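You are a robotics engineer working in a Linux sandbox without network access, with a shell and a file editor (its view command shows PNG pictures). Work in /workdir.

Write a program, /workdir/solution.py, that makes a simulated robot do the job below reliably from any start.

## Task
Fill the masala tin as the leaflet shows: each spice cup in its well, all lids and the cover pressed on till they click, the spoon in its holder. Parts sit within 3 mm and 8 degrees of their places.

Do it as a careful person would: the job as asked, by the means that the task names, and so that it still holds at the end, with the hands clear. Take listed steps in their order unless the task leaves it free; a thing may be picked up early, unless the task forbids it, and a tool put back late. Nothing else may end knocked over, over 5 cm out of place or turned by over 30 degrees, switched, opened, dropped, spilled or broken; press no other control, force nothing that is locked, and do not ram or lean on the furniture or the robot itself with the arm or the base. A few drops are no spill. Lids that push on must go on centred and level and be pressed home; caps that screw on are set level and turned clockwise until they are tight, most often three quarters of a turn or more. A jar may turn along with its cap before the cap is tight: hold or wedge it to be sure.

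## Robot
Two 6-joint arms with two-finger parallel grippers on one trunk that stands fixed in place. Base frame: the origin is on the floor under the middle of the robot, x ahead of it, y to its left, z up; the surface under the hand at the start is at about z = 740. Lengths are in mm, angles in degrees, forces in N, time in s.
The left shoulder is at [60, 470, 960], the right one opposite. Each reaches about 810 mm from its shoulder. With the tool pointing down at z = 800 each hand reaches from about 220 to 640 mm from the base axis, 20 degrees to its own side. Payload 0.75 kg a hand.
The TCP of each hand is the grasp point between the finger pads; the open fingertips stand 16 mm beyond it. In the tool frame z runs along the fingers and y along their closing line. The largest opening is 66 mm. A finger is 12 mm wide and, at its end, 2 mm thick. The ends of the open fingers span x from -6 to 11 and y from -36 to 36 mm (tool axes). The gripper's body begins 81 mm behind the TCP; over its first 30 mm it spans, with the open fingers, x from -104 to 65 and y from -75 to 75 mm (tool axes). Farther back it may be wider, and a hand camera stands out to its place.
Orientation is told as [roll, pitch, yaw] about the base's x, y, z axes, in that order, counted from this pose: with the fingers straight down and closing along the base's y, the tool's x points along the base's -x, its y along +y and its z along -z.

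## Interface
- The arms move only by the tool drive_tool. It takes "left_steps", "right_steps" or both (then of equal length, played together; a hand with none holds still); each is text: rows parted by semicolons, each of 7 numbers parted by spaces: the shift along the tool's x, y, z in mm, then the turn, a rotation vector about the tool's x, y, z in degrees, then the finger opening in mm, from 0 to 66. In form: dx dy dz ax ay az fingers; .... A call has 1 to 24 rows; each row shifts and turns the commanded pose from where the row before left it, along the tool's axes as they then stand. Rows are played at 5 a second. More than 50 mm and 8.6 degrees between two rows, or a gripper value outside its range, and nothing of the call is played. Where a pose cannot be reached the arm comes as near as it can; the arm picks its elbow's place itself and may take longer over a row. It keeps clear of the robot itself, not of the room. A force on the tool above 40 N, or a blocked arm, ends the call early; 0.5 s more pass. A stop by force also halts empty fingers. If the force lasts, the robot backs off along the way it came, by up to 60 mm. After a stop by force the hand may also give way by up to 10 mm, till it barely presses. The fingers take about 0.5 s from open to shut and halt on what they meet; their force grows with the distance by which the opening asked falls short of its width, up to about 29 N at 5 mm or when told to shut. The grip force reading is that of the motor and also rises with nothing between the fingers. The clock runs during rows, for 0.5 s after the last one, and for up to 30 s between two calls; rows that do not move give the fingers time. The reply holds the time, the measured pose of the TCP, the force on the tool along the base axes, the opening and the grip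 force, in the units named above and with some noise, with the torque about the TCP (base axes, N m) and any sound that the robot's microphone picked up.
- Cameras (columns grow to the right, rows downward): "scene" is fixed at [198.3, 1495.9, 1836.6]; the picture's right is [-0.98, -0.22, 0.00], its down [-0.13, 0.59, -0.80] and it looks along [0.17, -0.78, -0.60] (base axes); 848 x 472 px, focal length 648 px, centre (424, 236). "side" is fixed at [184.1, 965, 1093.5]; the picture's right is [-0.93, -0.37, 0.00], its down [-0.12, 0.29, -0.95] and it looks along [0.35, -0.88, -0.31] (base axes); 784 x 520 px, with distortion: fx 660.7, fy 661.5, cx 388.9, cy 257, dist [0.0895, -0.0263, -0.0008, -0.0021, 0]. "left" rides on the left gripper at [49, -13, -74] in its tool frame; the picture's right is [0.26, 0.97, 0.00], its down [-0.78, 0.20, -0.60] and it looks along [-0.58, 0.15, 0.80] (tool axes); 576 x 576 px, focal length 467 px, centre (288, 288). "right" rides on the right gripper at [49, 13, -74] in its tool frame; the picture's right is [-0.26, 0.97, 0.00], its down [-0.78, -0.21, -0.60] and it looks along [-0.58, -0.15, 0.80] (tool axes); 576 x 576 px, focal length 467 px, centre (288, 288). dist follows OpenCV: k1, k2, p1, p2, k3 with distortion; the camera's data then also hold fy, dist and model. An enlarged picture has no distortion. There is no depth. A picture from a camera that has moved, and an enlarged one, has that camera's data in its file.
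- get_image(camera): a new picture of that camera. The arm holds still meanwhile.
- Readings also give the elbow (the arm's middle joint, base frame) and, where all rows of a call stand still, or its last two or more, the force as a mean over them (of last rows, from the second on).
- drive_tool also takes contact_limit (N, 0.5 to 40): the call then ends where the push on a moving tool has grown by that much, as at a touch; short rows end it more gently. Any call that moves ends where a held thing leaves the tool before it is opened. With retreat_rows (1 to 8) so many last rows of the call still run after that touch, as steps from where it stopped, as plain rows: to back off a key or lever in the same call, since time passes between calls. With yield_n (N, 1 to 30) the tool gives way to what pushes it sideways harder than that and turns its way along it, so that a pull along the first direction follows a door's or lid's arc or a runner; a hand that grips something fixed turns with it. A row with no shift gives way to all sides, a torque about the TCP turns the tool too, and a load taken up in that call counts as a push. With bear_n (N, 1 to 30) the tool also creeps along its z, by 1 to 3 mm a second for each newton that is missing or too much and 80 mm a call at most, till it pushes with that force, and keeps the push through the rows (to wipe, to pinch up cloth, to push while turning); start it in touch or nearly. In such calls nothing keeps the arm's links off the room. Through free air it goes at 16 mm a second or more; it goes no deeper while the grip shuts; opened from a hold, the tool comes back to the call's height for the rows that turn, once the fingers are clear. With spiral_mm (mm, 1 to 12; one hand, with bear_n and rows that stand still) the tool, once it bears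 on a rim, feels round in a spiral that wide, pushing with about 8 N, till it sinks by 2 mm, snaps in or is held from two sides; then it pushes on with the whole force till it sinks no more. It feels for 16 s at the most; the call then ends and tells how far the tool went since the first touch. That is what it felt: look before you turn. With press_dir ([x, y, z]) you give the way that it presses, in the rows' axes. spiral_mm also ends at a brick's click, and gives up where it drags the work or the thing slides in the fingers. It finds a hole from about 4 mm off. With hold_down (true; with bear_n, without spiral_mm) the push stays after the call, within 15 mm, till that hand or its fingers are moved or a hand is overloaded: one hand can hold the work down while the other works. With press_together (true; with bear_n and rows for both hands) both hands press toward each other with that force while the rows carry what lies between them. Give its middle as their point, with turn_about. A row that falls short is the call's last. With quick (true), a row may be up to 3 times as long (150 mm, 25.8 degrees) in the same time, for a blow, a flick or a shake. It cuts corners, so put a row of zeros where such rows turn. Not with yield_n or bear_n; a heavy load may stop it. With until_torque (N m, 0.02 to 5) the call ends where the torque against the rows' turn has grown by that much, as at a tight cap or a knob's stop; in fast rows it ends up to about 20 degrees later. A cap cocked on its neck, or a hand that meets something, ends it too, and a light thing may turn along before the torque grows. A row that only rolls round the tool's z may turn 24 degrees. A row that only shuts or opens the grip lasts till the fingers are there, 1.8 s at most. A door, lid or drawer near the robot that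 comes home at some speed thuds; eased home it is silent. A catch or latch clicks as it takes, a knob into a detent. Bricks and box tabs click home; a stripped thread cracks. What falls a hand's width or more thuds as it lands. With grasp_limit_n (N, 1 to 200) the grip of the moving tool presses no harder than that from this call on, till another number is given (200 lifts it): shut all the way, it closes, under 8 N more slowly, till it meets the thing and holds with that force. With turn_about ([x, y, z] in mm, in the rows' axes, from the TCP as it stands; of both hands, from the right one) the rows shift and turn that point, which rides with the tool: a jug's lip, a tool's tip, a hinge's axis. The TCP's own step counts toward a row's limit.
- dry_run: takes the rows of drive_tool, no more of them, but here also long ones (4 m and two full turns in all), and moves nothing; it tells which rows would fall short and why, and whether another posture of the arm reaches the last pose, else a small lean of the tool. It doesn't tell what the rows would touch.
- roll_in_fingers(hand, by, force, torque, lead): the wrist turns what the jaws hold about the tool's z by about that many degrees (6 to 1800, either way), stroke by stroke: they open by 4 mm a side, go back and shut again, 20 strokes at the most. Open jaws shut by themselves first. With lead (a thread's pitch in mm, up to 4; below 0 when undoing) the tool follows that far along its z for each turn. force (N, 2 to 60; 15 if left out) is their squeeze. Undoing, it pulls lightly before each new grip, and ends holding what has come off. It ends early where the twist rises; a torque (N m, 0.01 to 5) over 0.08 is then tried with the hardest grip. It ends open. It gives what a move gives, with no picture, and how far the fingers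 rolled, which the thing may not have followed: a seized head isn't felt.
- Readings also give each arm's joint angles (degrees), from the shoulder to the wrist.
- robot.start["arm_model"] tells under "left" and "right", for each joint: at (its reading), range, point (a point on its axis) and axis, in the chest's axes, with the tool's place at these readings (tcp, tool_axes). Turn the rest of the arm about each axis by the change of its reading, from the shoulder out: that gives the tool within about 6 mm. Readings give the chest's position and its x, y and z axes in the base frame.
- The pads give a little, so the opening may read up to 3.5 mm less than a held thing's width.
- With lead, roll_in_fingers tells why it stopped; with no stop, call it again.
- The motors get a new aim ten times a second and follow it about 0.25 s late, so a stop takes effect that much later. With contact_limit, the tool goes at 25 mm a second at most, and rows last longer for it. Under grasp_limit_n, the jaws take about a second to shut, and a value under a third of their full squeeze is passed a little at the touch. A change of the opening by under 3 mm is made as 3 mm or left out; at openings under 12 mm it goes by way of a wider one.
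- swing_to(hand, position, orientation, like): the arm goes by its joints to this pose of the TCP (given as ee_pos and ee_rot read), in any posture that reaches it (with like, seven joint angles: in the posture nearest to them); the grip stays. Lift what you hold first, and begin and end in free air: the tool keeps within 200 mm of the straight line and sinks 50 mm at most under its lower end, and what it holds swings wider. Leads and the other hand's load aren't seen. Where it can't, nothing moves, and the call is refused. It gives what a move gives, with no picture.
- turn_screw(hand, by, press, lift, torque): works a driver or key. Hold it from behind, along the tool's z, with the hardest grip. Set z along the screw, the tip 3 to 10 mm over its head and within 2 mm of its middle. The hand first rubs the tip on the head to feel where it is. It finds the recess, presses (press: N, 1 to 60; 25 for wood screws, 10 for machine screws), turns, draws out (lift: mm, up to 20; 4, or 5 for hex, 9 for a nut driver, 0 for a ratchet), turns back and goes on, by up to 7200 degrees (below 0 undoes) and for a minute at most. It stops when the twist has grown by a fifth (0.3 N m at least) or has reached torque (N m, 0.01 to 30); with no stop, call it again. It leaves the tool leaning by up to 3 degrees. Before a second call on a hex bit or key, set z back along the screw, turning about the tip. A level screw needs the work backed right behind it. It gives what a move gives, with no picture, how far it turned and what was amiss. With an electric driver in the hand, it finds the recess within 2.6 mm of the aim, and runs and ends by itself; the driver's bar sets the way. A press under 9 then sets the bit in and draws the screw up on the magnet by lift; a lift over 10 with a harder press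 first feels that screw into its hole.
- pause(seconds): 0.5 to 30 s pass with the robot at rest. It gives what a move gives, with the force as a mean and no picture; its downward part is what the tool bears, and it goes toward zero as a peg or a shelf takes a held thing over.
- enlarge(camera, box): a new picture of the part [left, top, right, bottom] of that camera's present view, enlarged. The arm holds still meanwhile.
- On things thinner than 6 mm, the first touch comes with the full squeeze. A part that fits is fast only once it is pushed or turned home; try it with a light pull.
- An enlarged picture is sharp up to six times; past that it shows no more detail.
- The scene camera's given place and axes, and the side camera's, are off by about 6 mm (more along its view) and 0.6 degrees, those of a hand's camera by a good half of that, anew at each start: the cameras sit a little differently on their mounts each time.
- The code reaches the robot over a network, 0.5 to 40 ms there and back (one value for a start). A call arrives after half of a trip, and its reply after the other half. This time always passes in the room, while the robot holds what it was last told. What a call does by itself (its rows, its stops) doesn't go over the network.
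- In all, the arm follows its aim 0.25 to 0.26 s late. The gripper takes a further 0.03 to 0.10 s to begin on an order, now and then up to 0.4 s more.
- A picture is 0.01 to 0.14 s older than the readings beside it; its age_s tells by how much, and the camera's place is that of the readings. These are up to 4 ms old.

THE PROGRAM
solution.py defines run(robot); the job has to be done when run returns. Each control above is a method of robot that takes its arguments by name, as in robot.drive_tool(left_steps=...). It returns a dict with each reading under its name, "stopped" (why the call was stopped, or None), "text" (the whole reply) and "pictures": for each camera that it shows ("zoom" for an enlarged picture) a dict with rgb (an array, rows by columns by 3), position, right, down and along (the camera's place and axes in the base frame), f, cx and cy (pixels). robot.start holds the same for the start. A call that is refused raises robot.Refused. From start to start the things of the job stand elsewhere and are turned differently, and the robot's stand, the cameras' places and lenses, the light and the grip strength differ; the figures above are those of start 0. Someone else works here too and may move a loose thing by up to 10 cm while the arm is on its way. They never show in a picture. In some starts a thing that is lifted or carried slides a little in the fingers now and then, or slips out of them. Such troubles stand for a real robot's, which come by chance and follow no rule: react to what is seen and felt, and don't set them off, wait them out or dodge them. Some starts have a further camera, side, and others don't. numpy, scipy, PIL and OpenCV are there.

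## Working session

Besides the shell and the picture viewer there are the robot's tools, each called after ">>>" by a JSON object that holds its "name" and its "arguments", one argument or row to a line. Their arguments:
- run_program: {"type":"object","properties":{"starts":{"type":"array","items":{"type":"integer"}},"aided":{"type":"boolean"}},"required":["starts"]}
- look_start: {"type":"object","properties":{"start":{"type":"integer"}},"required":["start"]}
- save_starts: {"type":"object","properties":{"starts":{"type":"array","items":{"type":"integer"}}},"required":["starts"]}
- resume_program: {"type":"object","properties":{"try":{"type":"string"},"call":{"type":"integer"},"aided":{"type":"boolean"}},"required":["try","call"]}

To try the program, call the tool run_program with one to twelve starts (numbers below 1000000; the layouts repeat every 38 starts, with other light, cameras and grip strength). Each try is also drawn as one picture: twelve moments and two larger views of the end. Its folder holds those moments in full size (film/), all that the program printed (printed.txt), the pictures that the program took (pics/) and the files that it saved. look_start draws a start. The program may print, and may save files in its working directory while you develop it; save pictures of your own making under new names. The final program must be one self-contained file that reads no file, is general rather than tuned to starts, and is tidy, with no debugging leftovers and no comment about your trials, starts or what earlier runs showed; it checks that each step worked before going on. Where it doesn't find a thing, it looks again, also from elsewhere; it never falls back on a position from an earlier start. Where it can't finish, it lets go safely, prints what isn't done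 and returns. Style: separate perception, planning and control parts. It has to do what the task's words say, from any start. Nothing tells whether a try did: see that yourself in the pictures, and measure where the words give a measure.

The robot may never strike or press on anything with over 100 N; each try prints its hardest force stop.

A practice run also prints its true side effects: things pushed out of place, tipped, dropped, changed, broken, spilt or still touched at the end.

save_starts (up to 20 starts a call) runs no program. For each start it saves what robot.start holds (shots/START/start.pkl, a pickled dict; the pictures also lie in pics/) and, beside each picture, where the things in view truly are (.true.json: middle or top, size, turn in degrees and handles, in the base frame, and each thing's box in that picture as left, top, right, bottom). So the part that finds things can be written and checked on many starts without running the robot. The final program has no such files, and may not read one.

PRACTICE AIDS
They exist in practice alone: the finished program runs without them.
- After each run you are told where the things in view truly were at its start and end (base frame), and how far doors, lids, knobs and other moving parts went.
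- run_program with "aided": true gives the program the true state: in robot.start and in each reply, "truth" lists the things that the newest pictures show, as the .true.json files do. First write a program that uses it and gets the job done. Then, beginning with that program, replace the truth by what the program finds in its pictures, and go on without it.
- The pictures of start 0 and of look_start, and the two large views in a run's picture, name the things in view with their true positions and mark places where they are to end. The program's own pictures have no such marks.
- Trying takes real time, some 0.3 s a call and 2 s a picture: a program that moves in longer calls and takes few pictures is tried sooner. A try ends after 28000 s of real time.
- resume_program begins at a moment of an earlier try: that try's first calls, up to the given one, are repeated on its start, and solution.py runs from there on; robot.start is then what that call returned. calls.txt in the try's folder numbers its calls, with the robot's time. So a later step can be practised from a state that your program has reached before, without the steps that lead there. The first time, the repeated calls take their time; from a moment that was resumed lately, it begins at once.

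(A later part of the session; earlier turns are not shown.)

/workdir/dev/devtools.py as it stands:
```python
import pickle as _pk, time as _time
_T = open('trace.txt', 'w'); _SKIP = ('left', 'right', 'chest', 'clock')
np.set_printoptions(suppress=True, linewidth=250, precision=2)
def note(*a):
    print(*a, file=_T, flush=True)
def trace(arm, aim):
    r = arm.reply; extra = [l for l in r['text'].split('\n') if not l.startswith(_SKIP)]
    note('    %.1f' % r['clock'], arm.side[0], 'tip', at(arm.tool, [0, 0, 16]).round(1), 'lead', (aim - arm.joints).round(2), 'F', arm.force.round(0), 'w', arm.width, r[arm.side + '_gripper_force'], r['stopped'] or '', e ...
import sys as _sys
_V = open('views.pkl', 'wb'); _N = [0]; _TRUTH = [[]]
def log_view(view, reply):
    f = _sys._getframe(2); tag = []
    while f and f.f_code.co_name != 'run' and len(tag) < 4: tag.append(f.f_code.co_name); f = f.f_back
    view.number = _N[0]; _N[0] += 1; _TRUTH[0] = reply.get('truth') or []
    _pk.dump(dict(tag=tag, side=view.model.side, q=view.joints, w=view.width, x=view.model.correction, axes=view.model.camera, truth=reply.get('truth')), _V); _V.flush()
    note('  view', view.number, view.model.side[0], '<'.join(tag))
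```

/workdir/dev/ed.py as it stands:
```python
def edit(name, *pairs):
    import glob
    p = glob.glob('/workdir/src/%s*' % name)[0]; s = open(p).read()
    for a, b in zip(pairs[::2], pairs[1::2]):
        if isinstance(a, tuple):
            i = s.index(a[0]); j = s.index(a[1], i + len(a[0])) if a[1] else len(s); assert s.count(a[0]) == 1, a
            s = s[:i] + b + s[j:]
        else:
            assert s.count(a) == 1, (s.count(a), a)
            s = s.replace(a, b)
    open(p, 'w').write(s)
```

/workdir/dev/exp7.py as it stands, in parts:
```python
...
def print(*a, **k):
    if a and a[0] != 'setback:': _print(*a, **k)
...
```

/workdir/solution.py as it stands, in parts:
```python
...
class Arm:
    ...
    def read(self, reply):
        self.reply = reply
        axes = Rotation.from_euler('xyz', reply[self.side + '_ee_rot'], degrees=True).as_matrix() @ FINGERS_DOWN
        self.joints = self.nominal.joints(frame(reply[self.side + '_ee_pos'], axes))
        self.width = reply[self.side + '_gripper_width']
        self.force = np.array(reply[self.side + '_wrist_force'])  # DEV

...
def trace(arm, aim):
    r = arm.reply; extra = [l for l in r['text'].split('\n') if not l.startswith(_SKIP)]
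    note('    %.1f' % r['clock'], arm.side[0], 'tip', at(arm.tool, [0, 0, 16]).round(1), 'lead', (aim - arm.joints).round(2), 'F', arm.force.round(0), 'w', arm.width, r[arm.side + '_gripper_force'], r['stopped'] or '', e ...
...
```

>>> {"name": "run_program", "arguments": {
  "starts": [405,443,388,366,308,298,287,278],
  "aided": true
}}

```text
start 405: the program ran to its end; ended at 717 s after 541 calls; force stops 0; side effects: none; picture: runs/037_start405/film.png
truly, at the start (base frame, mm): round spice tin middle [590.0, -47.0, 772.0], turned 89.0 degrees; cardamom cup middle [526.0, 262.0, 766.0], turned -96.0 degrees; turmeric cup middle [408.0, 142.0, 766.0], turned 123.0 degrees; chilli cup middle [597.0, 350.0, 766.0], turned -90.0 degrees; rock salt cup middle [478.0, 357.0, 766.0], turned -169.0 degrees; mustard seed cup middle [514.0, 119.0, 763.0], turned -82.0 degrees; rose petal cup middle [398.0, 382.0, 766.0], turned -100.0 degrees; cumin cup middle [495.0, 450.0, 758.0], turned 43.0 degrees; brass spice spoon middle [681.0, 180.0, 787.0], turned -90.0 degrees; clear cup lid middle [597.0, 265.0, 759.0], turned 90.0 degrees; clear cup lid middle [597.0, 180.0, 759.0], turned 90.0 degrees; clear cup lid middle [726.0, 365.0, 758.0], turned 74.0 degrees; clear cup lid middle [693.0, 282.0, 759.0], turned -107.0 degrees; clear cup lid middle [436.0, -242.0, 759.0], turned -29.0 degrees; clear cup lid middle [413.0, -398.0, 759.0], turned 157.0 degrees; clear cup lid middle [431.0, -482.0, 755.0], turned -49.0 degrees
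truly, at the end (base frame, mm): round spice tin middle [435.0, 0.0, 772.0], turned 82.0 degrees; cardamom cup middle [434.0, -13.0, 762.0], turned -121.0 degrees; turmeric cup middle [411.0, 44.0, 762.0], turned 82.0 degrees; chilli cup middle [373.0, -5.0, 762.0], turned 138.0 degrees; rock salt cup middle [397.0, -61.0, 762.0], turned -177.0 degrees; mustard seed cup middle [458.0, -70.0, 762.0], turned -39.0 degrees; rose petal cup middle [495.0, -21.0, 762.0], turned 114.0 degrees; cumin cup middle [471.0, 37.0, 762.0], turned -160.0 degrees; brass spice spoon middle [449.0, 103.0, 787.0], turned 82.0 degrees; clear cup lid middle [411.0, 44.0, 785.0], turned -3.0 degrees; clear cup lid middle [434.0, -13.0, 785.0], turned 53.0 degrees; clear cup lid middle [495.0, -21.0, 785.0], turned -22.0 degrees; clear cup lid middle [471.0, 37.0, 785.0], turned -31.0 degrees; clear cup lid middle [373.0, -5.0, 785.0], turned -49.0 degrees; clear cup lid middle [397.0, -61.0, 785.0], turned -124.0 degrees; clear cup lid middle [458.0, -70.0, 785.0], turned 131.0 degrees
setback: the spoon is not home
The tin is filled and closed.

start 443: the program ran to its end; ended at 841 s after 607 calls; force stops 0; side effects: none; picture: runs/037_start443/film.png
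truly, at the start (base frame, mm): round spice tin middle [590.0, -47.0, 772.0], turned 89.0 degrees; cardamom cup middle [526.0, 262.0, 766.0], turned -96.0 degrees; turmeric cup middle [408.0, 142.0, 766.0], turned 123.0 degrees; chilli cup middle [597.0, 350.0, 766.0], turned -90.0 degrees; rock salt cup middle [478.0, 357.0, 766.0], turned -169.0 degrees; mustard seed cup middle [514.0, 119.0, 763.0], turned -82.0 degrees; rose petal cup middle [398.0, 382.0, 766.0], turned -100.0 degrees; cumin cup middle [495.0, 450.0, 758.0], turned 43.0 degrees; brass spice spoon middle [681.0, 180.0, 787.0], turned -90.0 degrees; clear cup lid middle [597.0, 265.0, 759.0], turned 90.0 degrees; clear cup lid middle [597.0, 180.0, 759.0], turned 90.0 degrees; clear cup lid middle [726.0, 365.0, 758.0], turned 74.0 degrees; clear cup lid middle [693.0, 282.0, 759.0], turned -107.0 degrees; clear cup lid middle [436.0, -242.0, 759.0], turned -29.0 degrees; clear cup lid middle [413.0, -398.0, 759.0], turned 157.0 degrees; clear cup lid middle [431.0, -482.0, 755.0], turned -49.0 degrees
truly, at the end (base frame, mm): round spice tin middle [440.0, -2.0, 772.0], turned 79.0 degrees; cardamom cup middle [438.0, -14.0, 762.0], turned -122.0 degrees; turmeric cup middle [418.0, 43.0, 762.0], turned -7.0 degrees; chilli cup middle [378.0, -3.0, 762.0], turned 170.0 degrees; rock salt cup middle [397.0, -61.0, 762.0], turned -159.0 degrees; mustard seed cup middle [458.0, -73.0, 762.0], turned -73.0 degrees; rose petal cup middle [498.0, -25.0, 762.0], turned 99.0 degrees; cumin cup middle [477.0, 32.0, 762.0], turned -145.0 degrees; brass spice spoon middle [460.0, 100.0, 787.0], turned 79.0 degrees; clear cup lid middle [418.0, 43.0, 785.0], turned 90.0 degrees; clear cup lid middle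 [438.0, -14.0, 785.0], turned 58.0 degrees; clear cup lid middle [477.0, 32.0, 785.0], turned 101.0 degrees; clear cup lid middle [498.0, -25.0, 785.0], turned -135.0 degrees; clear cup lid middle [378.0, -3.0, 785.0], turned -50.0 degrees; clear cup lid middle [397.0, -61.0, 785.0], turned -167.0 degrees; clear cup lid middle [458.0, -73.0, 785.0], turned 155.0 degrees
setback: the left arm was stopped: stopped in row 6 (left hand): the held thing left the tool; the commanded pose is now the measured one
setback: the mustard cup is no longer under the hand
setback: the spoon is not home
The tin is filled and closed.

start 388: the program ran to its end; ended at 776 s after 577 calls; force stops 0; side effects: none; picture: runs/037_start388/film.png
truly, at the start (base frame, mm): round spice tin middle [547.0, -105.0, 772.0], turned -179.0 degrees; cardamom cup middle [421.0, 295.0, 766.0], turned 102.0 degrees; turmeric cup middle [379.0, 130.0, 766.0], turned -90.0 degrees; chilli cup middle [558.0, 276.0, 766.0], turned 174.0 degrees; rock salt cup middle [636.0, 390.0, 758.0], turned -177.0 degrees; mustard seed cup middle [461.0, 147.0, 766.0], turned -168.0 degrees; rose petal cup middle [379.0, 215.0, 766.0], turned -90.0 degrees; cumin cup middle [530.0, 391.0, 758.0], turned -155.0 degrees; brass spice spoon middle [631.0, 130.0, 787.0], turned -90.0 degrees; clear cup lid middle [376.0, 388.0, 751.0], turned 10.0 degrees; clear cup lid middle [547.0, 130.0, 759.0], turned 90.0 degrees; clear cup lid middle [631.0, 300.0, 759.0], turned 90.0 degrees; clear cup lid middle [631.0, 215.0, 759.0], turned 90.0 degrees; clear cup lid middle [357.0, -270.0, 759.0], turned -23.0 degrees; clear cup lid middle [361.0, -388.0, 759.0], turned 157.0 degrees;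 clear cup lid middle [364.0, -479.0, 759.0], turned -153.0 degrees
truly, at the end (base frame, mm): round spice tin middle [380.0, -30.0, 772.0], turned 180.0 degrees; cardamom cup middle [393.0, -30.0, 762.0], turned 117.0 degrees; turmeric cup middle [339.0, -61.0, 762.0], turned 16.0 degrees; chilli cup middle [393.0, -92.0, 762.0], turned -11.0 degrees; rock salt cup middle [447.0, -61.0, 762.0], turned -172.0 degrees; mustard seed cup middle [447.0, 0.0, 762.0], turned 116.0 degrees; rose petal cup middle [392.0, 32.0, 762.0], turned -142.0 degrees; cumin cup middle [340.0, 1.0, 762.0], turned 128.0 degrees; brass spice spoon middle [277.0, -29.0, 787.0], turned 178.0 degrees; clear cup lid middle [340.0, 1.0, 785.0], turned 27.0 degrees; clear cup lid middle [393.0, -30.0, 785.0], turned 50.0 degrees; clear cup lid middle [392.0, 32.0, 785.0], turned -1.0 degrees; clear cup lid middle [447.0, 0.0, 785.0], turned 85.0 degrees; clear cup lid middle [339.0, -61.0, 785.0], turned -31.0 degrees; clear cup lid middle [393.0, -92.0, 785.0], turned -129.0 degrees; clear cup lid middle [447.0, -61.0, 785.0], turned -29.0 degrees
setback: the spoon is not home
The tin is filled and closed.

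start 366: the program ran to its end; ended at 786 s after 601 calls; force stops 0; side effects: none; picture: runs/037_start366/film.png
truly, at the start (base frame, mm): round spice tin middle [501.0, -150.0, 772.0], turned -175.0 degrees; cardamom cup middle [458.0, 166.0, 766.0], turned -89.0 degrees; turmeric cup middle [319.0, 42.0, 766.0], turned -58.0 degrees; chilli cup middle [497.0, 250.0, 766.0], turned -90.0 degrees; rock salt cup middle [319.0, 308.0, 763.0], turned -163.0 degrees; mustard seed cup middle [413.0, 80.0, 766.0], turned -90.0 degrees; rose petal cup middle [315.0, 188.0, 766.0], turned -3.0 degrees; cumin cup middle [413.0, 250.0, 766.0], turned -90.0 degrees; brass spice spoon middle [581.0, 80.0, 787.0], turned -90.0 degrees; clear cup lid middle [528.0, 354.0, 751.0], turned -38.0 degrees; clear cup lid middle [487.0, 31.0, 758.0], turned -171.0 degrees; clear cup lid middle [583.0, 218.0, 759.0], turned -88.0 degrees; clear cup lid middle [638.0, 136.0, 755.0], turned -18.0 degrees; clear cup lid middle [315.0, -307.0, 759.0], turned 108.0 degrees; clear cup lid middle [324.0, -403.0, 759.0], turned -179.0 degrees; clear cup lid middle [306.0, -549.0, 759.0], turned -72.0 degrees
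truly, at the end (base frame, mm): round spice tin middle [338.0, -71.0, 772.0], turned -176.0 degrees; cardamom cup middle [350.0, -69.0, 762.0], turned -81.0 degrees; turmeric cup middle [299.0, -104.0, 762.0], turned -161.0 degrees; chilli cup middle [354.0, -132.0, 762.0], turned -27.0 degrees; rock salt cup middle [406.0, -96.0, 762.0], turned 58.0 degrees; mustard seed cup middle [402.0, -35.0, 762.0], turned -91.0 degrees; rose petal cup middle [347.0, -9.0, 762.0], turned -98.0 degrees; cumin cup middle [296.0, -43.0, 762.0], turned -119.0 degrees; brass spice spoon middle [235.0, -78.0, 787.0], turned -176.0 degrees; clear cup lid middle [347.0, -9.0, 785.0], turned -123.0 degrees; clear cup lid middle [350.0, -69.0, 785.0], turned -114.0 degrees; clear cup lid middle [296.0, -43.0, 785.0], turned 147.0 degrees; clear cup lid middle [299.0, -104.0, 785.0], turned -103.0 degrees; clear cup lid middle [406.0, -96.0, 785.0], turned -163.0 degrees; clear cup lid middle [354.0, -132.0, 785.0], turned -101.0 degrees; clear cup lid middle [402.0, -35.0, 785.0], turned 133.0 degrees
setback: the spoon is not home
The tin is filled and closed.

start 308: the program ran to its end; ended at 682 s after 520 calls; force stops 0; side effects: none; picture: runs/037_start308/film.png
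truly, at the start (base frame, mm): round spice tin middle [572.0, 44.0, 772.0], turned -88.0 degrees; cardamom cup middle [513.0, 365.0, 766.0], turned -90.0 degrees; turmeric cup middle [429.0, 238.0, 766.0], turned -91.0 degrees; chilli cup middle [524.0, 548.0, 758.0], turned 153.0 degrees; rock salt cup middle [437.0, 502.0, 765.0], turned 107.0 degrees; mustard seed cup middle [513.0, 280.0, 766.0], turned -90.0 degrees; rose petal cup middle [429.0, 365.0, 766.0], turned -90.0 degrees; cumin cup middle [658.0, 550.0, 758.0], turned 9.0 degrees; brass spice spoon middle [681.0, 280.0, 787.0], turned -90.0 degrees; clear cup lid middle [525.0, 442.0, 759.0], turned 10.0 degrees; clear cup lid middle [605.0, 263.0, 759.0], turned 89.0 degrees; clear cup lid middle [630.0, 448.0, 759.0], turned -91.0 degrees; clear cup lid middle [657.0, 365.0, 759.0], turned 60.0 degrees; clear cup lid middle [445.0, -152.0, 759.0], turned 74.0 degrees; clear cup lid middle [431.0, -234.0, 759.0], turned 93.0 degrees; clear cup lid middle [401.0, -316.0, 759.0], turned 121.0 degrees
truly, at the end (base frame, mm): round spice tin middle [446.0, 31.0, 772.0], turned -84.0 degrees; cardamom cup middle [445.0, 44.0, 762.0], turned -119.0 degrees; turmeric cup middle [481.0, -7.0, 762.0], turned 171.0 degrees; chilli cup middle [505.0, 50.0, 762.0], turned 43.0 degrees; rock salt cup middle [470.0, 101.0, 762.0], turned -110.0 degrees; mustard seed cup middle [409.0, 94.0, 762.0], turned 163.0 degrees; rose petal cup middle [383.0, 38.0, 762.0], turned -133.0 degrees; cumin cup middle [420.0, -13.0, 762.0], turned -93.0 degrees; brass spice spoon middle [457.0, -71.0, 787.0], turned -82.0 degrees; clear cup lid middle [409.0, 94.0, 785.0], turned 9.0 degrees; clear cup lid middle [445.0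, 44.0, 785.0], turned 38.0 degrees; clear cup lid middle [470.0, 101.0, 785.0], turned -124.0 degrees; clear cup lid middle [505.0, 50.0, 785.0], turned 27.0 degrees; clear cup lid middle [383.0, 38.0, 785.0], turned -17.0 degrees; clear cup lid middle [420.0, -13.0, 785.0], turned 18.0 degrees; clear cup lid middle [481.0, -7.0, 785.0], turned -9.0 degrees
The tin is filled and closed.

start 298: the program ran to its end; ended at 686 s after 506 calls; force stops 0; side effects: none; picture: runs/037_start298/film.png
truly, at the start (base frame, mm): round spice tin middle [471.0, -91.0, 772.0], turned -97.0 degrees; cardamom cup middle [413.0, 215.0, 766.0], turned -90.0 degrees; turmeric cup middle [308.0, 97.0, 766.0], turned -70.0 degrees; chilli cup middle [592.0, 391.0, 758.0], turned -165.0 degrees; rock salt cup middle [331.0, 228.0, 766.0], turned 108.0 degrees; mustard seed cup middle [413.0, 130.0, 766.0], turned -90.0 degrees; rose petal cup middle [332.0, 396.0, 758.0], turned -34.0 degrees; cumin cup middle [413.0, 300.0, 766.0], turned -90.0 degrees; brass spice spoon middle [581.0, 130.0, 787.0], turned -90.0 degrees; clear cup lid middle [497.0, 215.0, 759.0], turned 90.0 degrees; clear cup lid middle [497.0, 130.0, 759.0], turned 90.0 degrees; clear cup lid middle [551.0, 301.0, 759.0], turned 4.0 degrees; clear cup lid middle [683.0, 277.0, 751.0], turned -178.0 degrees; clear cup lid middle [363.0, -263.0, 759.0], turned -172.0 degrees; clear cup lid middle [342.0, -388.0, 759.0], turned 84.0 degrees; clear cup lid middle [332.0, -473.0, 759.0], turned 84.0 degrees
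truly, at the end (base frame, mm): round spice tin middle [353.0, -58.0, 772.0], turned -96.0 degrees; cardamom cup middle [353.0, -44.0, 762.0], turned -100.0 degrees; turmeric cup middle [379.0, -101.0, 762.0], turned 104.0 degrees; chilli cup middle [415.0, -52.0, 762.0], turned 87.0 degrees; rock salt cup middle [390.0, 5.0, 762.0], turned -27.0 degrees; mustard seed cup middle [330.0, 11.0, 762.0], turned 154.0 degrees; rose petal cup middle [293.0, -38.0, 762.0], turned -71.0 degrees; cumin cup middle [318.0, -94.0, 762.0], turned -77.0 degrees; brass spice spoon middle [341.0, -160.0, 787.0], turned -95.0 degrees; clear cup lid middle [390.0, 5.0, 785.0], turned -63.0 degrees; clear cup lid middle [330.0, 11.0, 785.0], turned 58.0 degrees; clear cup lid middle [293.0, -38.0, 785.0], turned 45.0 degrees; clear cup lid middle [415.0, -52.0, 785.0], turned 167.0 degrees; clear cup lid middle [318.0, -94.0, 785.0], turned -155.0 degrees; clear cup lid middle [379.0, -101.0, 785.0], turned 170.0 degrees; clear cup lid middle [353.0, -44.0, 785.0], turned -158.0 degrees
The tin is filled and closed.

start 287: the program ran to its end; ended at 707 s after 529 calls; force stops 0; side effects: none; picture: runs/037_start287/film.png
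truly, at the start (base frame, mm): round spice tin middle [521.0, -118.0, 772.0], turned 5.0 degrees; cardamom cup middle [484.0, 330.0, 766.0], turned -137.0 degrees; turmeric cup middle [282.0, 71.0, 763.0], turned -29.0 degrees; chilli cup middle [589.0, 397.0, 758.0], turned 107.0 degrees; rock salt cup middle [321.0, 383.0, 758.0], turned 112.0 degrees; mustard seed cup middle [384.0, 113.0, 766.0], turned 19.0 degrees; rose petal cup middle [352.0, 193.0, 766.0], turned 84.0 degrees; cumin cup middle [324.0, 291.0, 766.0], turned 112.0 degrees; brass spice spoon middle [581.0, 130.0, 787.0], turned -90.0 degrees; clear cup lid middle [497.0, 215.0, 759.0], turned 90.0 degrees; clear cup lid middle [497.0, 130.0, 759.0], turned 90.0 degrees; clear cup lid middle [581.0, 300.0, 759.0], turned 90.0 degrees; clear cup lid middle [672.0, 219.0, 751.0], turned 123.0 degrees; clear cup lid middle [320.0, -255.0, 759.0], turned 128.0 degrees; clear cup lid middle [284.0, -369.0, 757.0], turned 17.0 degrees; clear cup lid middle [313.0, -512.0, 757.0], turned 35.0 degrees
truly, at the end (base frame, mm): round spice tin middle [361.0, -31.0, 772.0], turned -1.0 degrees; cardamom cup middle [348.0, -30.0, 762.0], turned -168.0 degrees; turmeric cup middle [402.0, 0.0, 762.0], turned -163.0 degrees; chilli cup middle [350.0, 31.0, 762.0], turned 19.0 degrees; rock salt cup middle [295.0, 2.0, 762.0], turned 68.0 degrees; mustard seed cup middle [294.0, -60.0, 762.0], turned -28.0 degrees; rose petal cup middle [347.0, -92.0, 762.0], turned -75.0 degrees; cumin cup middle [401.0, -62.0, 762.0], turned -99.0 degrees; brass spice spoon middle [464.0, -33.0, 787.0], turned 1.0 degrees; clear cup lid middle [294.0, -60.0, 785.0], turned -69.0 degrees; clear cup lid middle [295.0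, 2.0, 785.0], turned -33.0 degrees; clear cup lid middle [348.0, -30.0, 785.0], turned 49.0 degrees; clear cup lid middle [347.0, -92.0, 785.0], turned 84.0 degrees; clear cup lid middle [401.0, -62.0, 785.0], turned 90.0 degrees; clear cup lid middle [350.0, 31.0, 785.0], turned -54.0 degrees; clear cup lid middle [402.0, 0.0, 785.0], turned -87.0 degrees
setback: the tin is not where it was
The tin is filled and closed.

start 278: the program ran to its end; ended at 661 s after 503 calls; force stops 0; side effects: none; picture: runs/037_start278/film.png
truly, at the start (base frame, mm): round spice tin middle [471.0, -85.0, 772.0], turned -91.0 degrees; cardamom cup middle [413.0, 215.0, 766.0], turned -90.0 degrees; turmeric cup middle [282.0, 112.0, 764.0], turned 141.0 degrees; chilli cup middle [409.0, 298.0, 766.0], turned -23.0 degrees; rock salt cup middle [317.0, 337.0, 766.0], turned -99.0 degrees; mustard seed cup middle [413.0, 130.0, 766.0], turned -90.0 degrees; rose petal cup middle [507.0, 403.0, 758.0], turned 145.0 degrees; cumin cup middle [334.0, 206.0, 766.0], turned 22.0 degrees; brass spice spoon middle [581.0, 130.0, 787.0], turned -90.0 degrees; clear cup lid middle [497.0, 215.0, 759.0], turned 90.0 degrees; clear cup lid middle [497.0, 130.0, 759.0], turned 90.0 degrees; clear cup lid middle [718.0, 265.0, 751.0], turned -171.0 degrees; clear cup lid middle [596.0, 211.0, 759.0], turned 28.0 degrees; clear cup lid middle [464.0, -240.0, 758.0], turned 177.0 degrees; clear cup lid middle [365.0, -385.0, 759.0], turned 96.0 degrees; clear cup lid middle [286.0, -333.0, 758.0], turned 92.0 degrees
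truly, at the end (base frame, mm): round spice tin middle [348.0, -41.0, 772.0], turned -93.0 degrees; cardamom cup middle [349.0, -29.0, 762.0], turned -65.0 degrees; turmeric cup middle [376.0, -83.0, 762.0], turned -152.0 degrees; chilli cup middle [411.0, -32.0, 762.0], turned -127.0 degrees; rock salt cup middle [382.0, 23.0, 762.0], turned -171.0 degrees; mustard seed cup middle [321.0, 27.0, 762.0], turned 130.0 degrees; rose petal cup middle [288.0, -25.0, 762.0], turned 83.0 degrees; cumin cup middle [314.0, -80.0, 762.0], turned 6.0 degrees; brass spice spoon middle [342.0, -144.0, 787.0], turned -92.0 degrees; clear cup lid middle [382.0, 23.0, 785.0], turned -32.0 degrees; clear cup lid middle [288.0, -25.0, 785.0], turned 53.0 degrees; clear cup lid middle [349.0, -29.0, 785.0], turned 44.0 degrees; clear cup lid middle [321.0, 27.0, 785.0], turned -140.0 degrees; clear cup lid middle [314.0, -80.0, 785.0], turned 167.0 degrees; clear cup lid middle [376.0, -83.0, 785.0], turned 177.0 degrees; clear cup lid middle [411.0, -32.0, 785.0], turned -105.0 degrees
setback: the mustard cup is no longer under the hand
The tin is filled and closed.
```

```bash
cd /workdir; ls -d runs/037_*; for d in runs/037_*; do echo -n "$(grep -c -i 'snap' $d/trace.txt) "; done; echo; cd dev && python spb.py | grep 037_; cd ..; for d in runs/037_*; do echo -n "$(grep -c '  lowered' $d/trace.txt)/$(grep -c '^place' $d/trace.txt) "; done
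```

```text
runs/037_start278
runs/037_start287
runs/037_start298
runs/037_start308
runs/037_start366
runs/037_start388
runs/037_start405
runs/037_start443
8 8 8 8 8 8 8 8 
-40 037_start298 0 0 -178 [-1.2 -2.2  2.2] 1 [-0.6 -0.1  5.2] 
-40 037_start308 0 0 180 [ 1.1 -0.4  0.6] 4 [0.3 0.5 2.7] 
-40 037_start405 0 -22 160 [ 2.1  0.7 -2.5] 4 [ 0.6 -0.3  4.3] 
-40 037_start443 0 -20 162 [ 0.3  0.3 -1. ] 2 [-1.   0.2  3.2] 
-36 037_start278 0 0 -179 [-0.2 -1.4  1.2] 1 [-0.3  0.6  3.5] 
-36 037_start287 0 0 -179 [-0.7 -0.6  2.7] 2 [-0.1  0.6  3.9] 
-28 037_start366 0 20 -161 [-0.  -1.1  1.8] 2 [0.3 0.1 3.2] 
-28 037_start388 0 16 -164 [-0.7  0.5  2.8] 3 [2.3 0.6 7.5] 
-4 037_start405 0 0 -179 [-0.1 -0.4 -2. ] 2 [-0.1  0.5  3.7] 
-4 037_start443 0 0 -179 [ 0.1 -0.1 -2.4] 1 [0.1 0.1 5.3] 
0 037_start388 0 0 -1 [ 0.2 -1.  -0.6] 0 [-0.1  0.3  3.7] 
4 037_start366 0 0 -1 [1.3 0.1 1.4] 0 [-1.8 -0.2  4.4] 
16/16 16/16 16/16 17/16 20/17 18/17 17/17 17/17 
```

```bash
cd /workdir && sed -n '1,/^class Spoon/p' src/22_shapes.py; cat src/24_calibration.py; cat build.sh
```

```text
# ---- The things of the job

WAITING, CARRIED, ARRIVED, LOWERED, SEATED, FALLEN = range(6)

TUMBLES = np.array([frame(axes=about_z(angle) @ about_x(slant)) for slant in range(0, 181, 15)
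                    for angle in np.linspace(0, 360, int(24 * np.sin(np.radians(slant))) + 1, endpoint=False)])


class Thing:
    """Stands upright along its own z, within a cylinder of a radius that reaches below and above its origin."""
    name, radius, below, above = '', 0.0, 0.0, 0.0
    attitudes = [np.eye(3)] + [turn(15 * towards(angle)) for angle in range(0, 360, 60)]
    spread = (4, 4, 4, 4, 4, 0)
    least_support = 0.5
    close, slant = (170, 200, 240, 300), 20  # distances and angle off the vertical for a close look

    def __init__(self):
        self.pose, self.state = None, WAITING
        self.middle = UP * (self.above - self.below) / 2

    def move(self, pose):
        self.pose = pose

    def outline(self, eye):
        raise NotImplementedError

    def outline_under_hand(self, eye):
        return self.outline(eye)

    def marks(self, eye):
        """Points that show the thing's tint."""
        return (self.opaque[0][::4] + self.opaque[0].mean(0)) / 2

    def spots(self, view):
        """Where a view may show the thing's origin while it stands upright."""
        raise NotImplementedError

    def sight(self, view, spot):
        """The thing as a view shows it near a spot; None if it isn't there."""
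        attitudes = self.attitudes + ([self.pose[:3, :3]] if self.state == FALLEN else [])
        seen = best_fit(self.outline, view, [frame(spot, axes) for axes in attitudes], self.spread)
        return seen if seen.good(self.least_support, 0.45) else None

    @functools.lru_cache(maxsize=64)
    def sightings(self, view, fallen):
        """All that has the thing's shape in a view: upright or, if it may have fallen, lying any way."""
        found = [self.sight(view, spot) for spot in self.spots(view)]
        if fallen:
            rough = scan(self, view, TUMBLES @ frame(-self.middle), TABLE + np.array([12, 40, 68]), 150)
            for reach in (7, 4):
                rough = [fit(self.outline, [view], seen.pose, [reach] * 5 + [0], 30) for seen in rough]
                rough = plainest([seen for seen in rough if self.unlikeness(view, seen.pose) < 1
                                  and at(seen.pose, self.body)[:, 2].min() > TABLE - 12], 80)
                rough = [rough[i] for i in distinct([at(seen.pose, [UP * 30, -UP * 30]) for seen in rough])][:16]
            found += rough
        return [seen for seen in found if seen and seen.good(self.least_support, 0.45)]

    def colour(self, view, pose):
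        pixels = view.project(at(pose, self.marks(at(inverse(pose) @ view.pose))))
        pixels = pixels[view.shows(pixels)]
        return np.median(view.colours(pixels[None])[0], 0) if len(pixels) >= 12 else np.zeros(3)

    def unlikeness(self, view, pose):
        """Above 1 for something else with the same outline."""
        return off_colour(self.colour(view, pose), self.tint) / 2.5 if self.state == FALLEN else 0.0


class Cup(Thing):
    """Origin in the middle of the rim."""
    radius, below, above = 27.0, 36.0, 0.0
    tubes = [(0, 27, 0)]
    body = lathe((27, 0), (27, -14), (25.2, -36))
    opaque = [body]
    tints = {'cardamom': (100, 114, 61), 'rock salt': (160, 154, 148), 'chilli': (114, 42, 36),
             'turmeric': (152, 113, 32), 'cumin': (82, 61, 44), 'rose petal': (138, 68, 90), 'mustard': (48, 44, 42)}

    def __init__(self, spice):
        super().__init__()
        self.name, self.tint = spice + ' cup', self.tints[spice]

    def outline(self, eye):
        spice = circle(25.8, -13.5, 40)
        band = np.vstack([circle(27, -5.4, 40), circle(27, -14.1, 40)])
        parts = [band[self.facing(band, eye)], spice[self.through_mouth(spice, eye, 24)]]
        if self.state != FALLEN or unit(eye)[2] > 0.75:
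            parts += [circle(27, 0, 40, STEEL), hole(25.8, 0, 40, STEEL)]
        if self.state == FALLEN:
            rim, foot, sides = circle(27, 0, 40), circle(25.2, -35.8, 40), silhouette(self.body, eye, 48, ANY)
            parts += [rim[self.facing(rim, eye) | (eye[2] > 0)], sides[np.abs(sides[:, 5]) > 0.5],
                      foot[self.facing(foot, eye) | (eye[2] < -self.below)]]
        return np.vstack(parts)

    @staticmethod
    def facing(points, eye):
        return np.sum(unit(eye - points[:, :3])[:, :2] * points[:, :2], 1) > 8

    @staticmethod
    def through_mouth(points, eye, radius):
        return (norm(sight_at(points, eye, 0), axis=1) < radius) & (eye[2] > 0)

    def marks(self, eye):
        spice, band = lathe((6, -13.5), (12, -13.5), (18, -13.5)), lathe((27, -8), (27, -9.8), (27, -11.5))
        return max(spice[self.through_mouth(spice, eye, 22)], band[self.facing(band, eye)], key=len)

    def spots(self, view):
        return circles_in(view, 26.5, TABLE + 41, 10)

    def unlikeness(self, view, pose):
        colour = self.colour(view, pose)
        own, least = off_colour(colour, self.tint), off_colour(colour, list(self.tints.values())).min()
        return own if np.isclose(own, least) else np.inf


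class Lid(Thing):
    """Origin at the foot of the knob."""
    name, radius, below, above = 'lid', 28.0, 9.0, 13.0
    tint = (65, 65, 66)
    tubes = [(0, 28, 0), (0, 7.5, 13)]
    knob = lathe((6.5, 0), (7.5, 10.8), (6, 13))
    body = np.vstack([knob, lathe((28, -1), (24, -9))])
    opaque = [knob]

    def sight(self, view, spot):
        if self.state == SEATED:
            seen = best_fit(self.outline, view, [frame(spot)], (4, 4, 1, 2, 2, 0))
            return seen if seen.good(0.6) else None
        return super().sight(view, spot)

    def outline(self, eye):
        if self.state in (ARRIVED, LOWERED, SEATED):  # over steel the clear disc hardly shows
            return silhouette(self.knob, eye, 48, DARK)
        edge = circle(28, -0.4, 36) if self.state == FALLEN else circle(28, -0.4, 56, GREY)
        disc = np.vstack([edge, circle(23.3, -3.2, 20)])
        return np.vstack([silhouette(self.knob, eye, 36, DARK), not_behind(disc, eye, np.zeros(3), 8, 13)])

    def spots(self, view):
        knobs = [spot - UP * 6 for spot in dark_spots(view, TABLE + 21, 20)]
        spots = knobs + circles_in(view, self.radius, TABLE + 15, 12)
        return [spots[i] for i in distinct(spots)]


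class Cover(Thing):
    """Origin in the middle of the steel ring's top."""
    name, radius, below, above = 'cover', 102.0, 14.0, 20.0
    tint = (140, 105, 35)
    attitudes, spread = [np.eye(3)], (6, 6, 5, 2, 2, 0)
    close = (230, 280, 330)
    tubes = [(0, 102, 0), (0, 12.5, 20.5)]
    knob = lathe((9.6, 0), (12.5, 16.2), (11.1, 20.5))
    body = np.vstack([knob, lathe((102, 0), (102, -14))])
    opaque = [knob] + [lathe((83, 0), (103, 0), (103, -14)).reshape(3, 32, 3)[:, [i - 1, i]].reshape(6, 3)
                       for i in range(32)]

    def outline(self, eye):
        steel = np.vstack([circle(102, 0, 70), circle(84.25, 0, 70)])
        return np.vstack([steel, silhouette(self.knob, eye, 40, BRASS), circle(11.1, 20.5, 16)])

    def spots(self, view):
        return circles_in(view, 84.25, TABLE + 21, 2) + circles_in(view, 102, TABLE + 21, 2)


class Spoon(Thing):
# ---- Calibration

class Calibration:
    """Learns the arms' corrections from how their cameras see their own fingers and the standing tin."""

    EXPECTED = np.array([6, 6, 5, 0.4, 0.4, 0.5, 0.7, 1.2, 1.2, 2.5, 2.5, 2.5, 4, 4, 4, 0.4, 0.4, 0.4])

    def __init__(self, models):
        self.models = models
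        self.records = []

    def add(self, view, seen, stand):
        """Sightings with the same stand show the tin in one and the same place; None stands for the fingers."""
        relative = inverse(view.pose) @ seen.pose
        least = np.repeat([0.35 * max(1, norm(at(relative)) / 280) ** 3, 0.12], 3)
        doubt = np.linalg.inv(4 * seen.information + 1e-6 * np.eye(6)) + np.diag(least ** 2)
        self.records.append((self.models.index(view.model), view.joints, stand, relative,
                             np.linalg.cholesky(np.linalg.inv(doubt)).T))

    def add_fingers(self, views):
        views = [view.from_tool() for view in views]
        for view in views:
            view.open = np.pad(np.ones_like(view.open)[2:-2, 2:-2], 2)
        seen = fit(lambda eye: finger_outline(views[0].width), views, np.eye(4), [3, 3, 4, 0.3, 0.3, 0.3], 200)
        note('fingers', views[0].model.side, round(seen.support, 2), at(seen.pose))  # DEV
        if seen.good(0.35):
            self.add(views[0], seen, None)

    def solve(self):
        stands = {stand: level(self.models[i].tool(joints) @ self.models[i].mount @ relative)
                  for i, joints, stand, relative, _ in self.records if stand is not None}
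        size = 18 * len(self.models)

        def misses(x):
            corrections = x[:size].reshape(-1, 18)
            models = [ArmModel(model.side, model.camera, c) for model, c in zip(self.models, corrections)]
            places = {stand: nudged(pose, [a, b, 0, 0, 0, c])
                      for (stand, pose), (a, b, c) in zip(stands.items(), x[size:].reshape(-1, 3))}
            errors = list(corrections / self.EXPECTED)
            for i, joints, stand, relative, weight in self.records:
                expected = np.eye(4) if stand is None else inverse(models[i].tool(joints)) @ places[stand]
                step = inverse(models[i].mount @ relative) @ expected
                axes = step[:3, :3] @ about_z(-60 * round(heading(step[:3, 0]) / 60))
                error = weight @ np.r_[at(step), turn_vector(axes)]
                errors.append(error / (1 + error @ error / 25) ** 0.3)
            return np.concatenate(errors)

        start = np.concatenate([model.correction for model in self.models] + [np.zeros(3 * len(stands))])
        result = least_squares(misses, start, xtol=1e-3, max_nfev=15)
        for model, correction in zip(self.models, result.x[:size].reshape(-1, 18)):
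            model.correct(correction)
        note('calibration', result.x[:size].round(1), norm(result.fun[size:].reshape(-1, 6), axis=1).round(1))  # DEV


#!/bin/sh
cd /workdir
if [ "$1" = final ]; then cat src/*.py | grep -v '# DEV$' > solution.py; else cat src/*.py dev/devtools.py $1 > solution.py; fi
python -m py_compile solution.py && wc -l solution.py
```

```bash
cd /workdir && python - <<'EOF'
import glob,re
for d in sorted(glob.glob('/workdir/runs/037_*')):
    t=open(d+'/trace.txt').read()
    for m in re.finditer(r'^place ([a-z ]+) .*?(?=^place |^=====|\Z)',t,re.S|re.M):
        k=m[1].split()[-1]; n=m[0].count('  lowered')
        if n>1: print(d[14:],k,[l[7:] for l in m[0].split('\n') if l.startswith('  sunk')],[l[:60] for l in m[0].split('\n') if l.startswith(('confirm','SETB'))][:2])
EOF
cp -r src /tmp/src_bak_037; ./build.sh final; grep -n -i -E "DEV|note\(|trace|truth|pickle|open\(|print\(" solution.py; awk 'length>120' solution.py; python -m pyflakes solution.py 2>&1 | head; grep -n "#" solution.py | grep -v "# ====" | cut -c1-170
```

```text
037_start308 lid ['[ 0.31 -1.3   3.32] 0.2', '[-0.17 -0.85  1.43] 0.2'] ['confirm lid [-0.18 -0.11  0.05] 0.2 84.7']
037_start366 cup ['[-2.38 -1.05  7.37] 0.7', '[-2.95 -1.15  8.64] 0.9', '[-1.17 -0.37  6.93] 0.5', '[-0.07 -0.38  8.22] 0.8'] ['confirm chilli cup [ 0.01 -0.45  0.54] 0.4 175.6']
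037_start388 cup ['[0.39 1.09 6.57] 0.4', '[-0.21  0.5   0.78] 0.1'] ['confirm turmeric cup [ 0.2  -0.02 -0.58] 0.6 179.5']
1881 solution.py
1880:            print('Giving up:', trouble)
1881:    print('Not done: ' + ', '.join(job.undone()) if job.undone() else 'The tin is filled and closed.')
python3.13: No module named pyflakes
18:# The leaflet's order. Well 0 is the middle one; 1 to 6 follow anticlockwise from the spoon holder.
23:# Geometry
196:# Perception
199:ANY, DARK, GREY, BRASS, STEEL = range(5)  # how the inside of an outline differs from its outside
201:# What a shut finger and its carriage hide from the hand's camera (tool axes).
281:# ---- Outlines: rows of a point, a tangent (anticlockwise as seen) and a kind of edge.
333:# ---- Fitting outlines to pictures
514:# ---- The things of the job
528:    close, slant = (170, 200, 240, 300), 20  # distances and angle off the vertical for a close look
643:        if self.state in (ARRIVED, LOWERED, SEATED):  # over steel the clear disc hardly shows
694:        if self.state == LOWERED:  # the cover may hide the rest
728:        self.contents = {}  # things in their seats, with their poses in the tin's axes
781:# ---- Calibration
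833:# ---- The scene
843:        self.tin_known = False  # with its turn: the wells look the same every sixth of a turn, so it takes the holder
844:        self.edge = np.inf  # x of the table's near edge
861:            if thing.name == 'rock salt cup' and not fallen:  # from one side an empty steel well looks just like it
977:    if abs(held[1, 0]) > 0.7:  # the fingers close along the thing's x
988:# Planning
991:TRAVEL_HEIGHT = TABLE + 100  # above all things of the job
993:HALF_WIDTH = 725.0  # of the room that the hands may use
1000:    height: float  # of the grip, from the thing's origin
1001:    bite: float  # how far the fingertips reach past the grip
1002:    width: float  # the opening as it reads while the thing is held
1003:    opening: float  # on the way to the grip
1004:    release: float  # the opening that lets go
1005:    squeeze: float  # N
1006:    leans: tuple = tuple(range(-48, 49, 4))  # off the thing's axis
1007:    sides: tuple = (0,)  # turns about the thing's axis
1008:    slack: float = 0.0  # how far the shutting fingers may turn a thing that is not round
1009:    risk: float = 0.0  # a cost for a hold that is less sure
1010:    nearer: float = 0.0  # how much nearer to a leaning hand the thing is than it looks
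1014:    entry: float  # how far the thing sinks from the mouth of its seat
1015:    drop: float  # how far above its seat it is let go
1016:    press: float  # N at the most, until it clicks
1021:    tool: np.ndarray  # the tool's pose at the grip
1022:    held: np.ndarray  # the thing's pose in the tool's axes
1024:    direct: bool  # or else by way of a free spot on the table, to be gripped anew there
1027:# The first hold of each kind is the usual one; the second is for what has fallen.
1035:DETOUR = 4.0  # the cost of a second grip
1115:            end_on = np.abs(self.leans - 34) < 25  # to the camera, so that the bowl hides the handle
1132:        if self.round:  # from the outer side the camera sees more of the tin
1295:# Control
1306:    STIFFNESS = np.array([2.2, 4.3, 4.3, 2.2, 2.2, 0.8])  # N m a degree
1316:        self.load = self.held = None  # the thing in the fingers, and its pose in the tool's axes
1445:# The job
1463:        self.stand = 0  # counts the places where the tin has stood
1464:        self.plan = None  # of the latest grip
1467:    # ---- Moving
1495:    # ---- Looking
1536:        edge_on = thing.pose[:3, 1] * (seated and isinstance(thing, Spoon))  # that shows best how it is turned
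1626:    # ---- Handling
1706:            hidden = arm.load.state == LOWERED and isinstance(arm.load, Spoon)  # its end merges with the holder
1748:        if spoon:  # anything else can be let go and looked at
1784:        distance, angle = norm(off - 0.6 * (off @ sight) * sight), gap(inside, seat)[1]  # depth is judged less well
1879:        except Exception as trouble:  # whatever it is, the hands still have to let go and withdraw
```

```bash
cd /workdir && cat > dev/lint.py <<'EOF'
import ast,re,collections
src=open('/workdir/solution.py').read(); tree=ast.parse(src)
words=collections.Counter()
for n in ast.walk(tree):
    if isinstance(n,ast.Name) and isinstance(n.ctx,ast.Load): words[n.id]+=1
    if isinstance(n,ast.Attribute) and isinstance(n.ctx,ast.Load): words[n.attr]+=1
for n in ast.walk(tree):
    if isinstance(n,(ast.FunctionDef,ast.ClassDef)) and not words[n.name] and not n.name.startswith('__'): print('unused def',n.name)
    if isinstance(n,ast.Attribute) and isinstance(n.ctx,ast.Store) and not words[n.attr]: print('unused attr',n.attr,n.lineno)
    if isinstance(n,ast.Name) and isinstance(n.ctx,ast.Store) and not words[n.id] and n.id!='_': print('unused name',n.id,n.lineno)
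    if isinstance(n,ast.alias) and not words[n.asname or n.name]: print('unused import',n.name)
    if isinstance(n,ast.FunctionDef):
        loads={m.id for m in ast.walk(n) if isinstance(m,ast.Name) and isinstance(m.ctx,ast.Load)}
        st={m.id for m in ast.walk(n) if isinstance(m,ast.Name) and isinstance(m.ctx,ast.Store)}|{m.name for m in ast.walk(n) if isinstance(m,ast.ExceptHandler) and m.name}|{a.arg for a in n.args.args}
        u=st-loads-{'_','self'}
        if u: print('unused local',n.name,u)
        if n.end_lineno-n.lineno>30: print('long',n.name,n.end_lineno-n.lineno)
EOF
python dev/lint.py; grep -n -B3 -A1 "^# ====\|^# ----" solution.py | awk 'NR<0'; python - <<'EOF'
import re
s=open('/workdir/solution.py').read()
print([s[:m.start()].count('\n') for m in re.finditer(r'\n\n\n\n',s)], [i for i,l in enumerate(s.split('\n')) if l!=l.rstrip()])
EOF
sed -n 1,22p solution.py; sed -n '/def recover/,$p' solution.py
```

```text
long fit 34
long scan 32
unused def run
unused local outline {'eye'}
unused local marks {'eye'}
unused local spots {'view'}
unused local persist {'setback'}
[] []
"""Fills the masala tin: spice cups, their lids, the cover and the spoon.

Parts: geometry, perception, planning, control and the job itself.
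Lengths are in mm, angles in degrees; poses are 4 x 4 matrices in the base frame.
"""
import collections
import copy
import functools
import itertools
import re
from typing import NamedTuple

import cv2
import numpy as np
from scipy.optimize import least_squares, linear_sum_assignment
from scipy.spatial.transform import Rotation

# The leaflet's order. Well 0 is the middle one; 1 to 6 follow anticlockwise from the spoon holder.
LEAFLET = [('cardamom', 0), ('rock salt', 3), ('chilli', 2), ('turmeric', 1),
           ('cumin', 6), ('rose petal', 5), ('mustard', 4)]

# =============================================================================
    def recover(self):
        """Opens fingers that have lost their load."""
        arm = self.loaded_arm()
        if arm and not self.gripping(arm):
            arm.load.state = FALLEN
            self.let_go(arm)

    def persist(self, step, *arguments, tries=9):
        """Repeats a step until it works."""
        for left in reversed(range(tries)):
            try:
                self.recover()
                return step(*arguments)
            except Setback as setback:
                if not left:
                    raise

    def install(self, thing, well=0):
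        self.persist(self.try_to_install, thing, self.tin.seat(thing, well))

    def fill(self):
        scene = self.scene
        self.persist(self.survey, tries=2)
        for well, cup in scene.cups.items():
            self.install(cup, well)
        self.persist(self.bring_tin_near)
        seats = [self.tin.pose @ self.tin.seat(Lid(), well) for well in range(len(Tin.wells))]
        lids = share_out(self.arms, scene, scene.lids, seats)
        for well in scene.cups:
            self.install(lids[well], well)
        self.install(scene.cover)
        self.install(scene.spoon)

    def withdraw(self):
        if self.loaded_arm():
            self.lay_aside(self.loaded_arm())
        self.travel(self.at_work, REST, 66)

    def undone(self):
        return [thing.name for group in self.scene.groups for thing in group if thing not in self.tin.contents]


def run(robot):
    job = Job(robot)
    for step in (job.fill, lambda: job.persist(job.withdraw)):
        try:
            step()
        except Exception as trouble:  # whatever it is, the hands still have to let go and withdraw
            print('Giving up:', trouble)
    print('Not done: ' + ', '.join(job.undone()) if job.undone() else 'The tin is filled and closed.')
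```

```bash
cd /workdir/dev && python - <<'EOF'
from ed import edit
edit('50','''                print('setback:', setback)  # DEV
                if not left:
                    raise
''','''                if not left:
                    raise
                print('Trying again:', setback)
''','''class Job:
''','''class Job:
    """Takes the steps in their order; each is checked, and taken again if it didn't work."""

''')
EOF
cd .. && ./build.sh final && python dev/lint.py && awk 'length>120' solution.py; md5sum solution.py; cp solution.py /tmp/solution_final_a.py; head -c 600 runs/037_start278/calls.txt; ls runs/037_start278
```

```text
1884 solution.py
long fit 34
long scan 32
unused def run
unused local outline {'eye'}
unused local marks {'eye'}
unused local spots {'view'}
f1a1d16f4002e0fcddeaef5adedb300a  solution.py
1 0.8 s swing_to
2 1.5 s swing_to
3 3.4 s drive_tool
4 6.1 s drive_tool
5 6.1 s get_image
6 8.3 s drive_tool
7 8.3 s get_image
8 10.2 s drive_tool
9 10.2 s get_image
10 12.1 s drive_tool
11 12.1 s get_image
12 14.3 s drive_tool
13 14.3 s get_image
14 15.4 s drive_tool
15 16.5 s drive_tool
16 16.5 s get_image
17 18.6 s drive_tool
18 18.6 s get_image
19 20.6 s drive_tool
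20 20.6 s get_image
21 22.5 s drive_tool
22 22.5 s get_image
23 24.6 s drive_tool
24 24.7 s get_image
25 33.1 s drive_tool
26 33.1 s get_image
27 37.7 s drive_tool
28 37.7 s get_image
29 42.1 s drive_tool
30 42.1 s get_image
31 calls.txt
film
film.png
pics
printed.txt
solution.py
trace.txt
views.pkl
```

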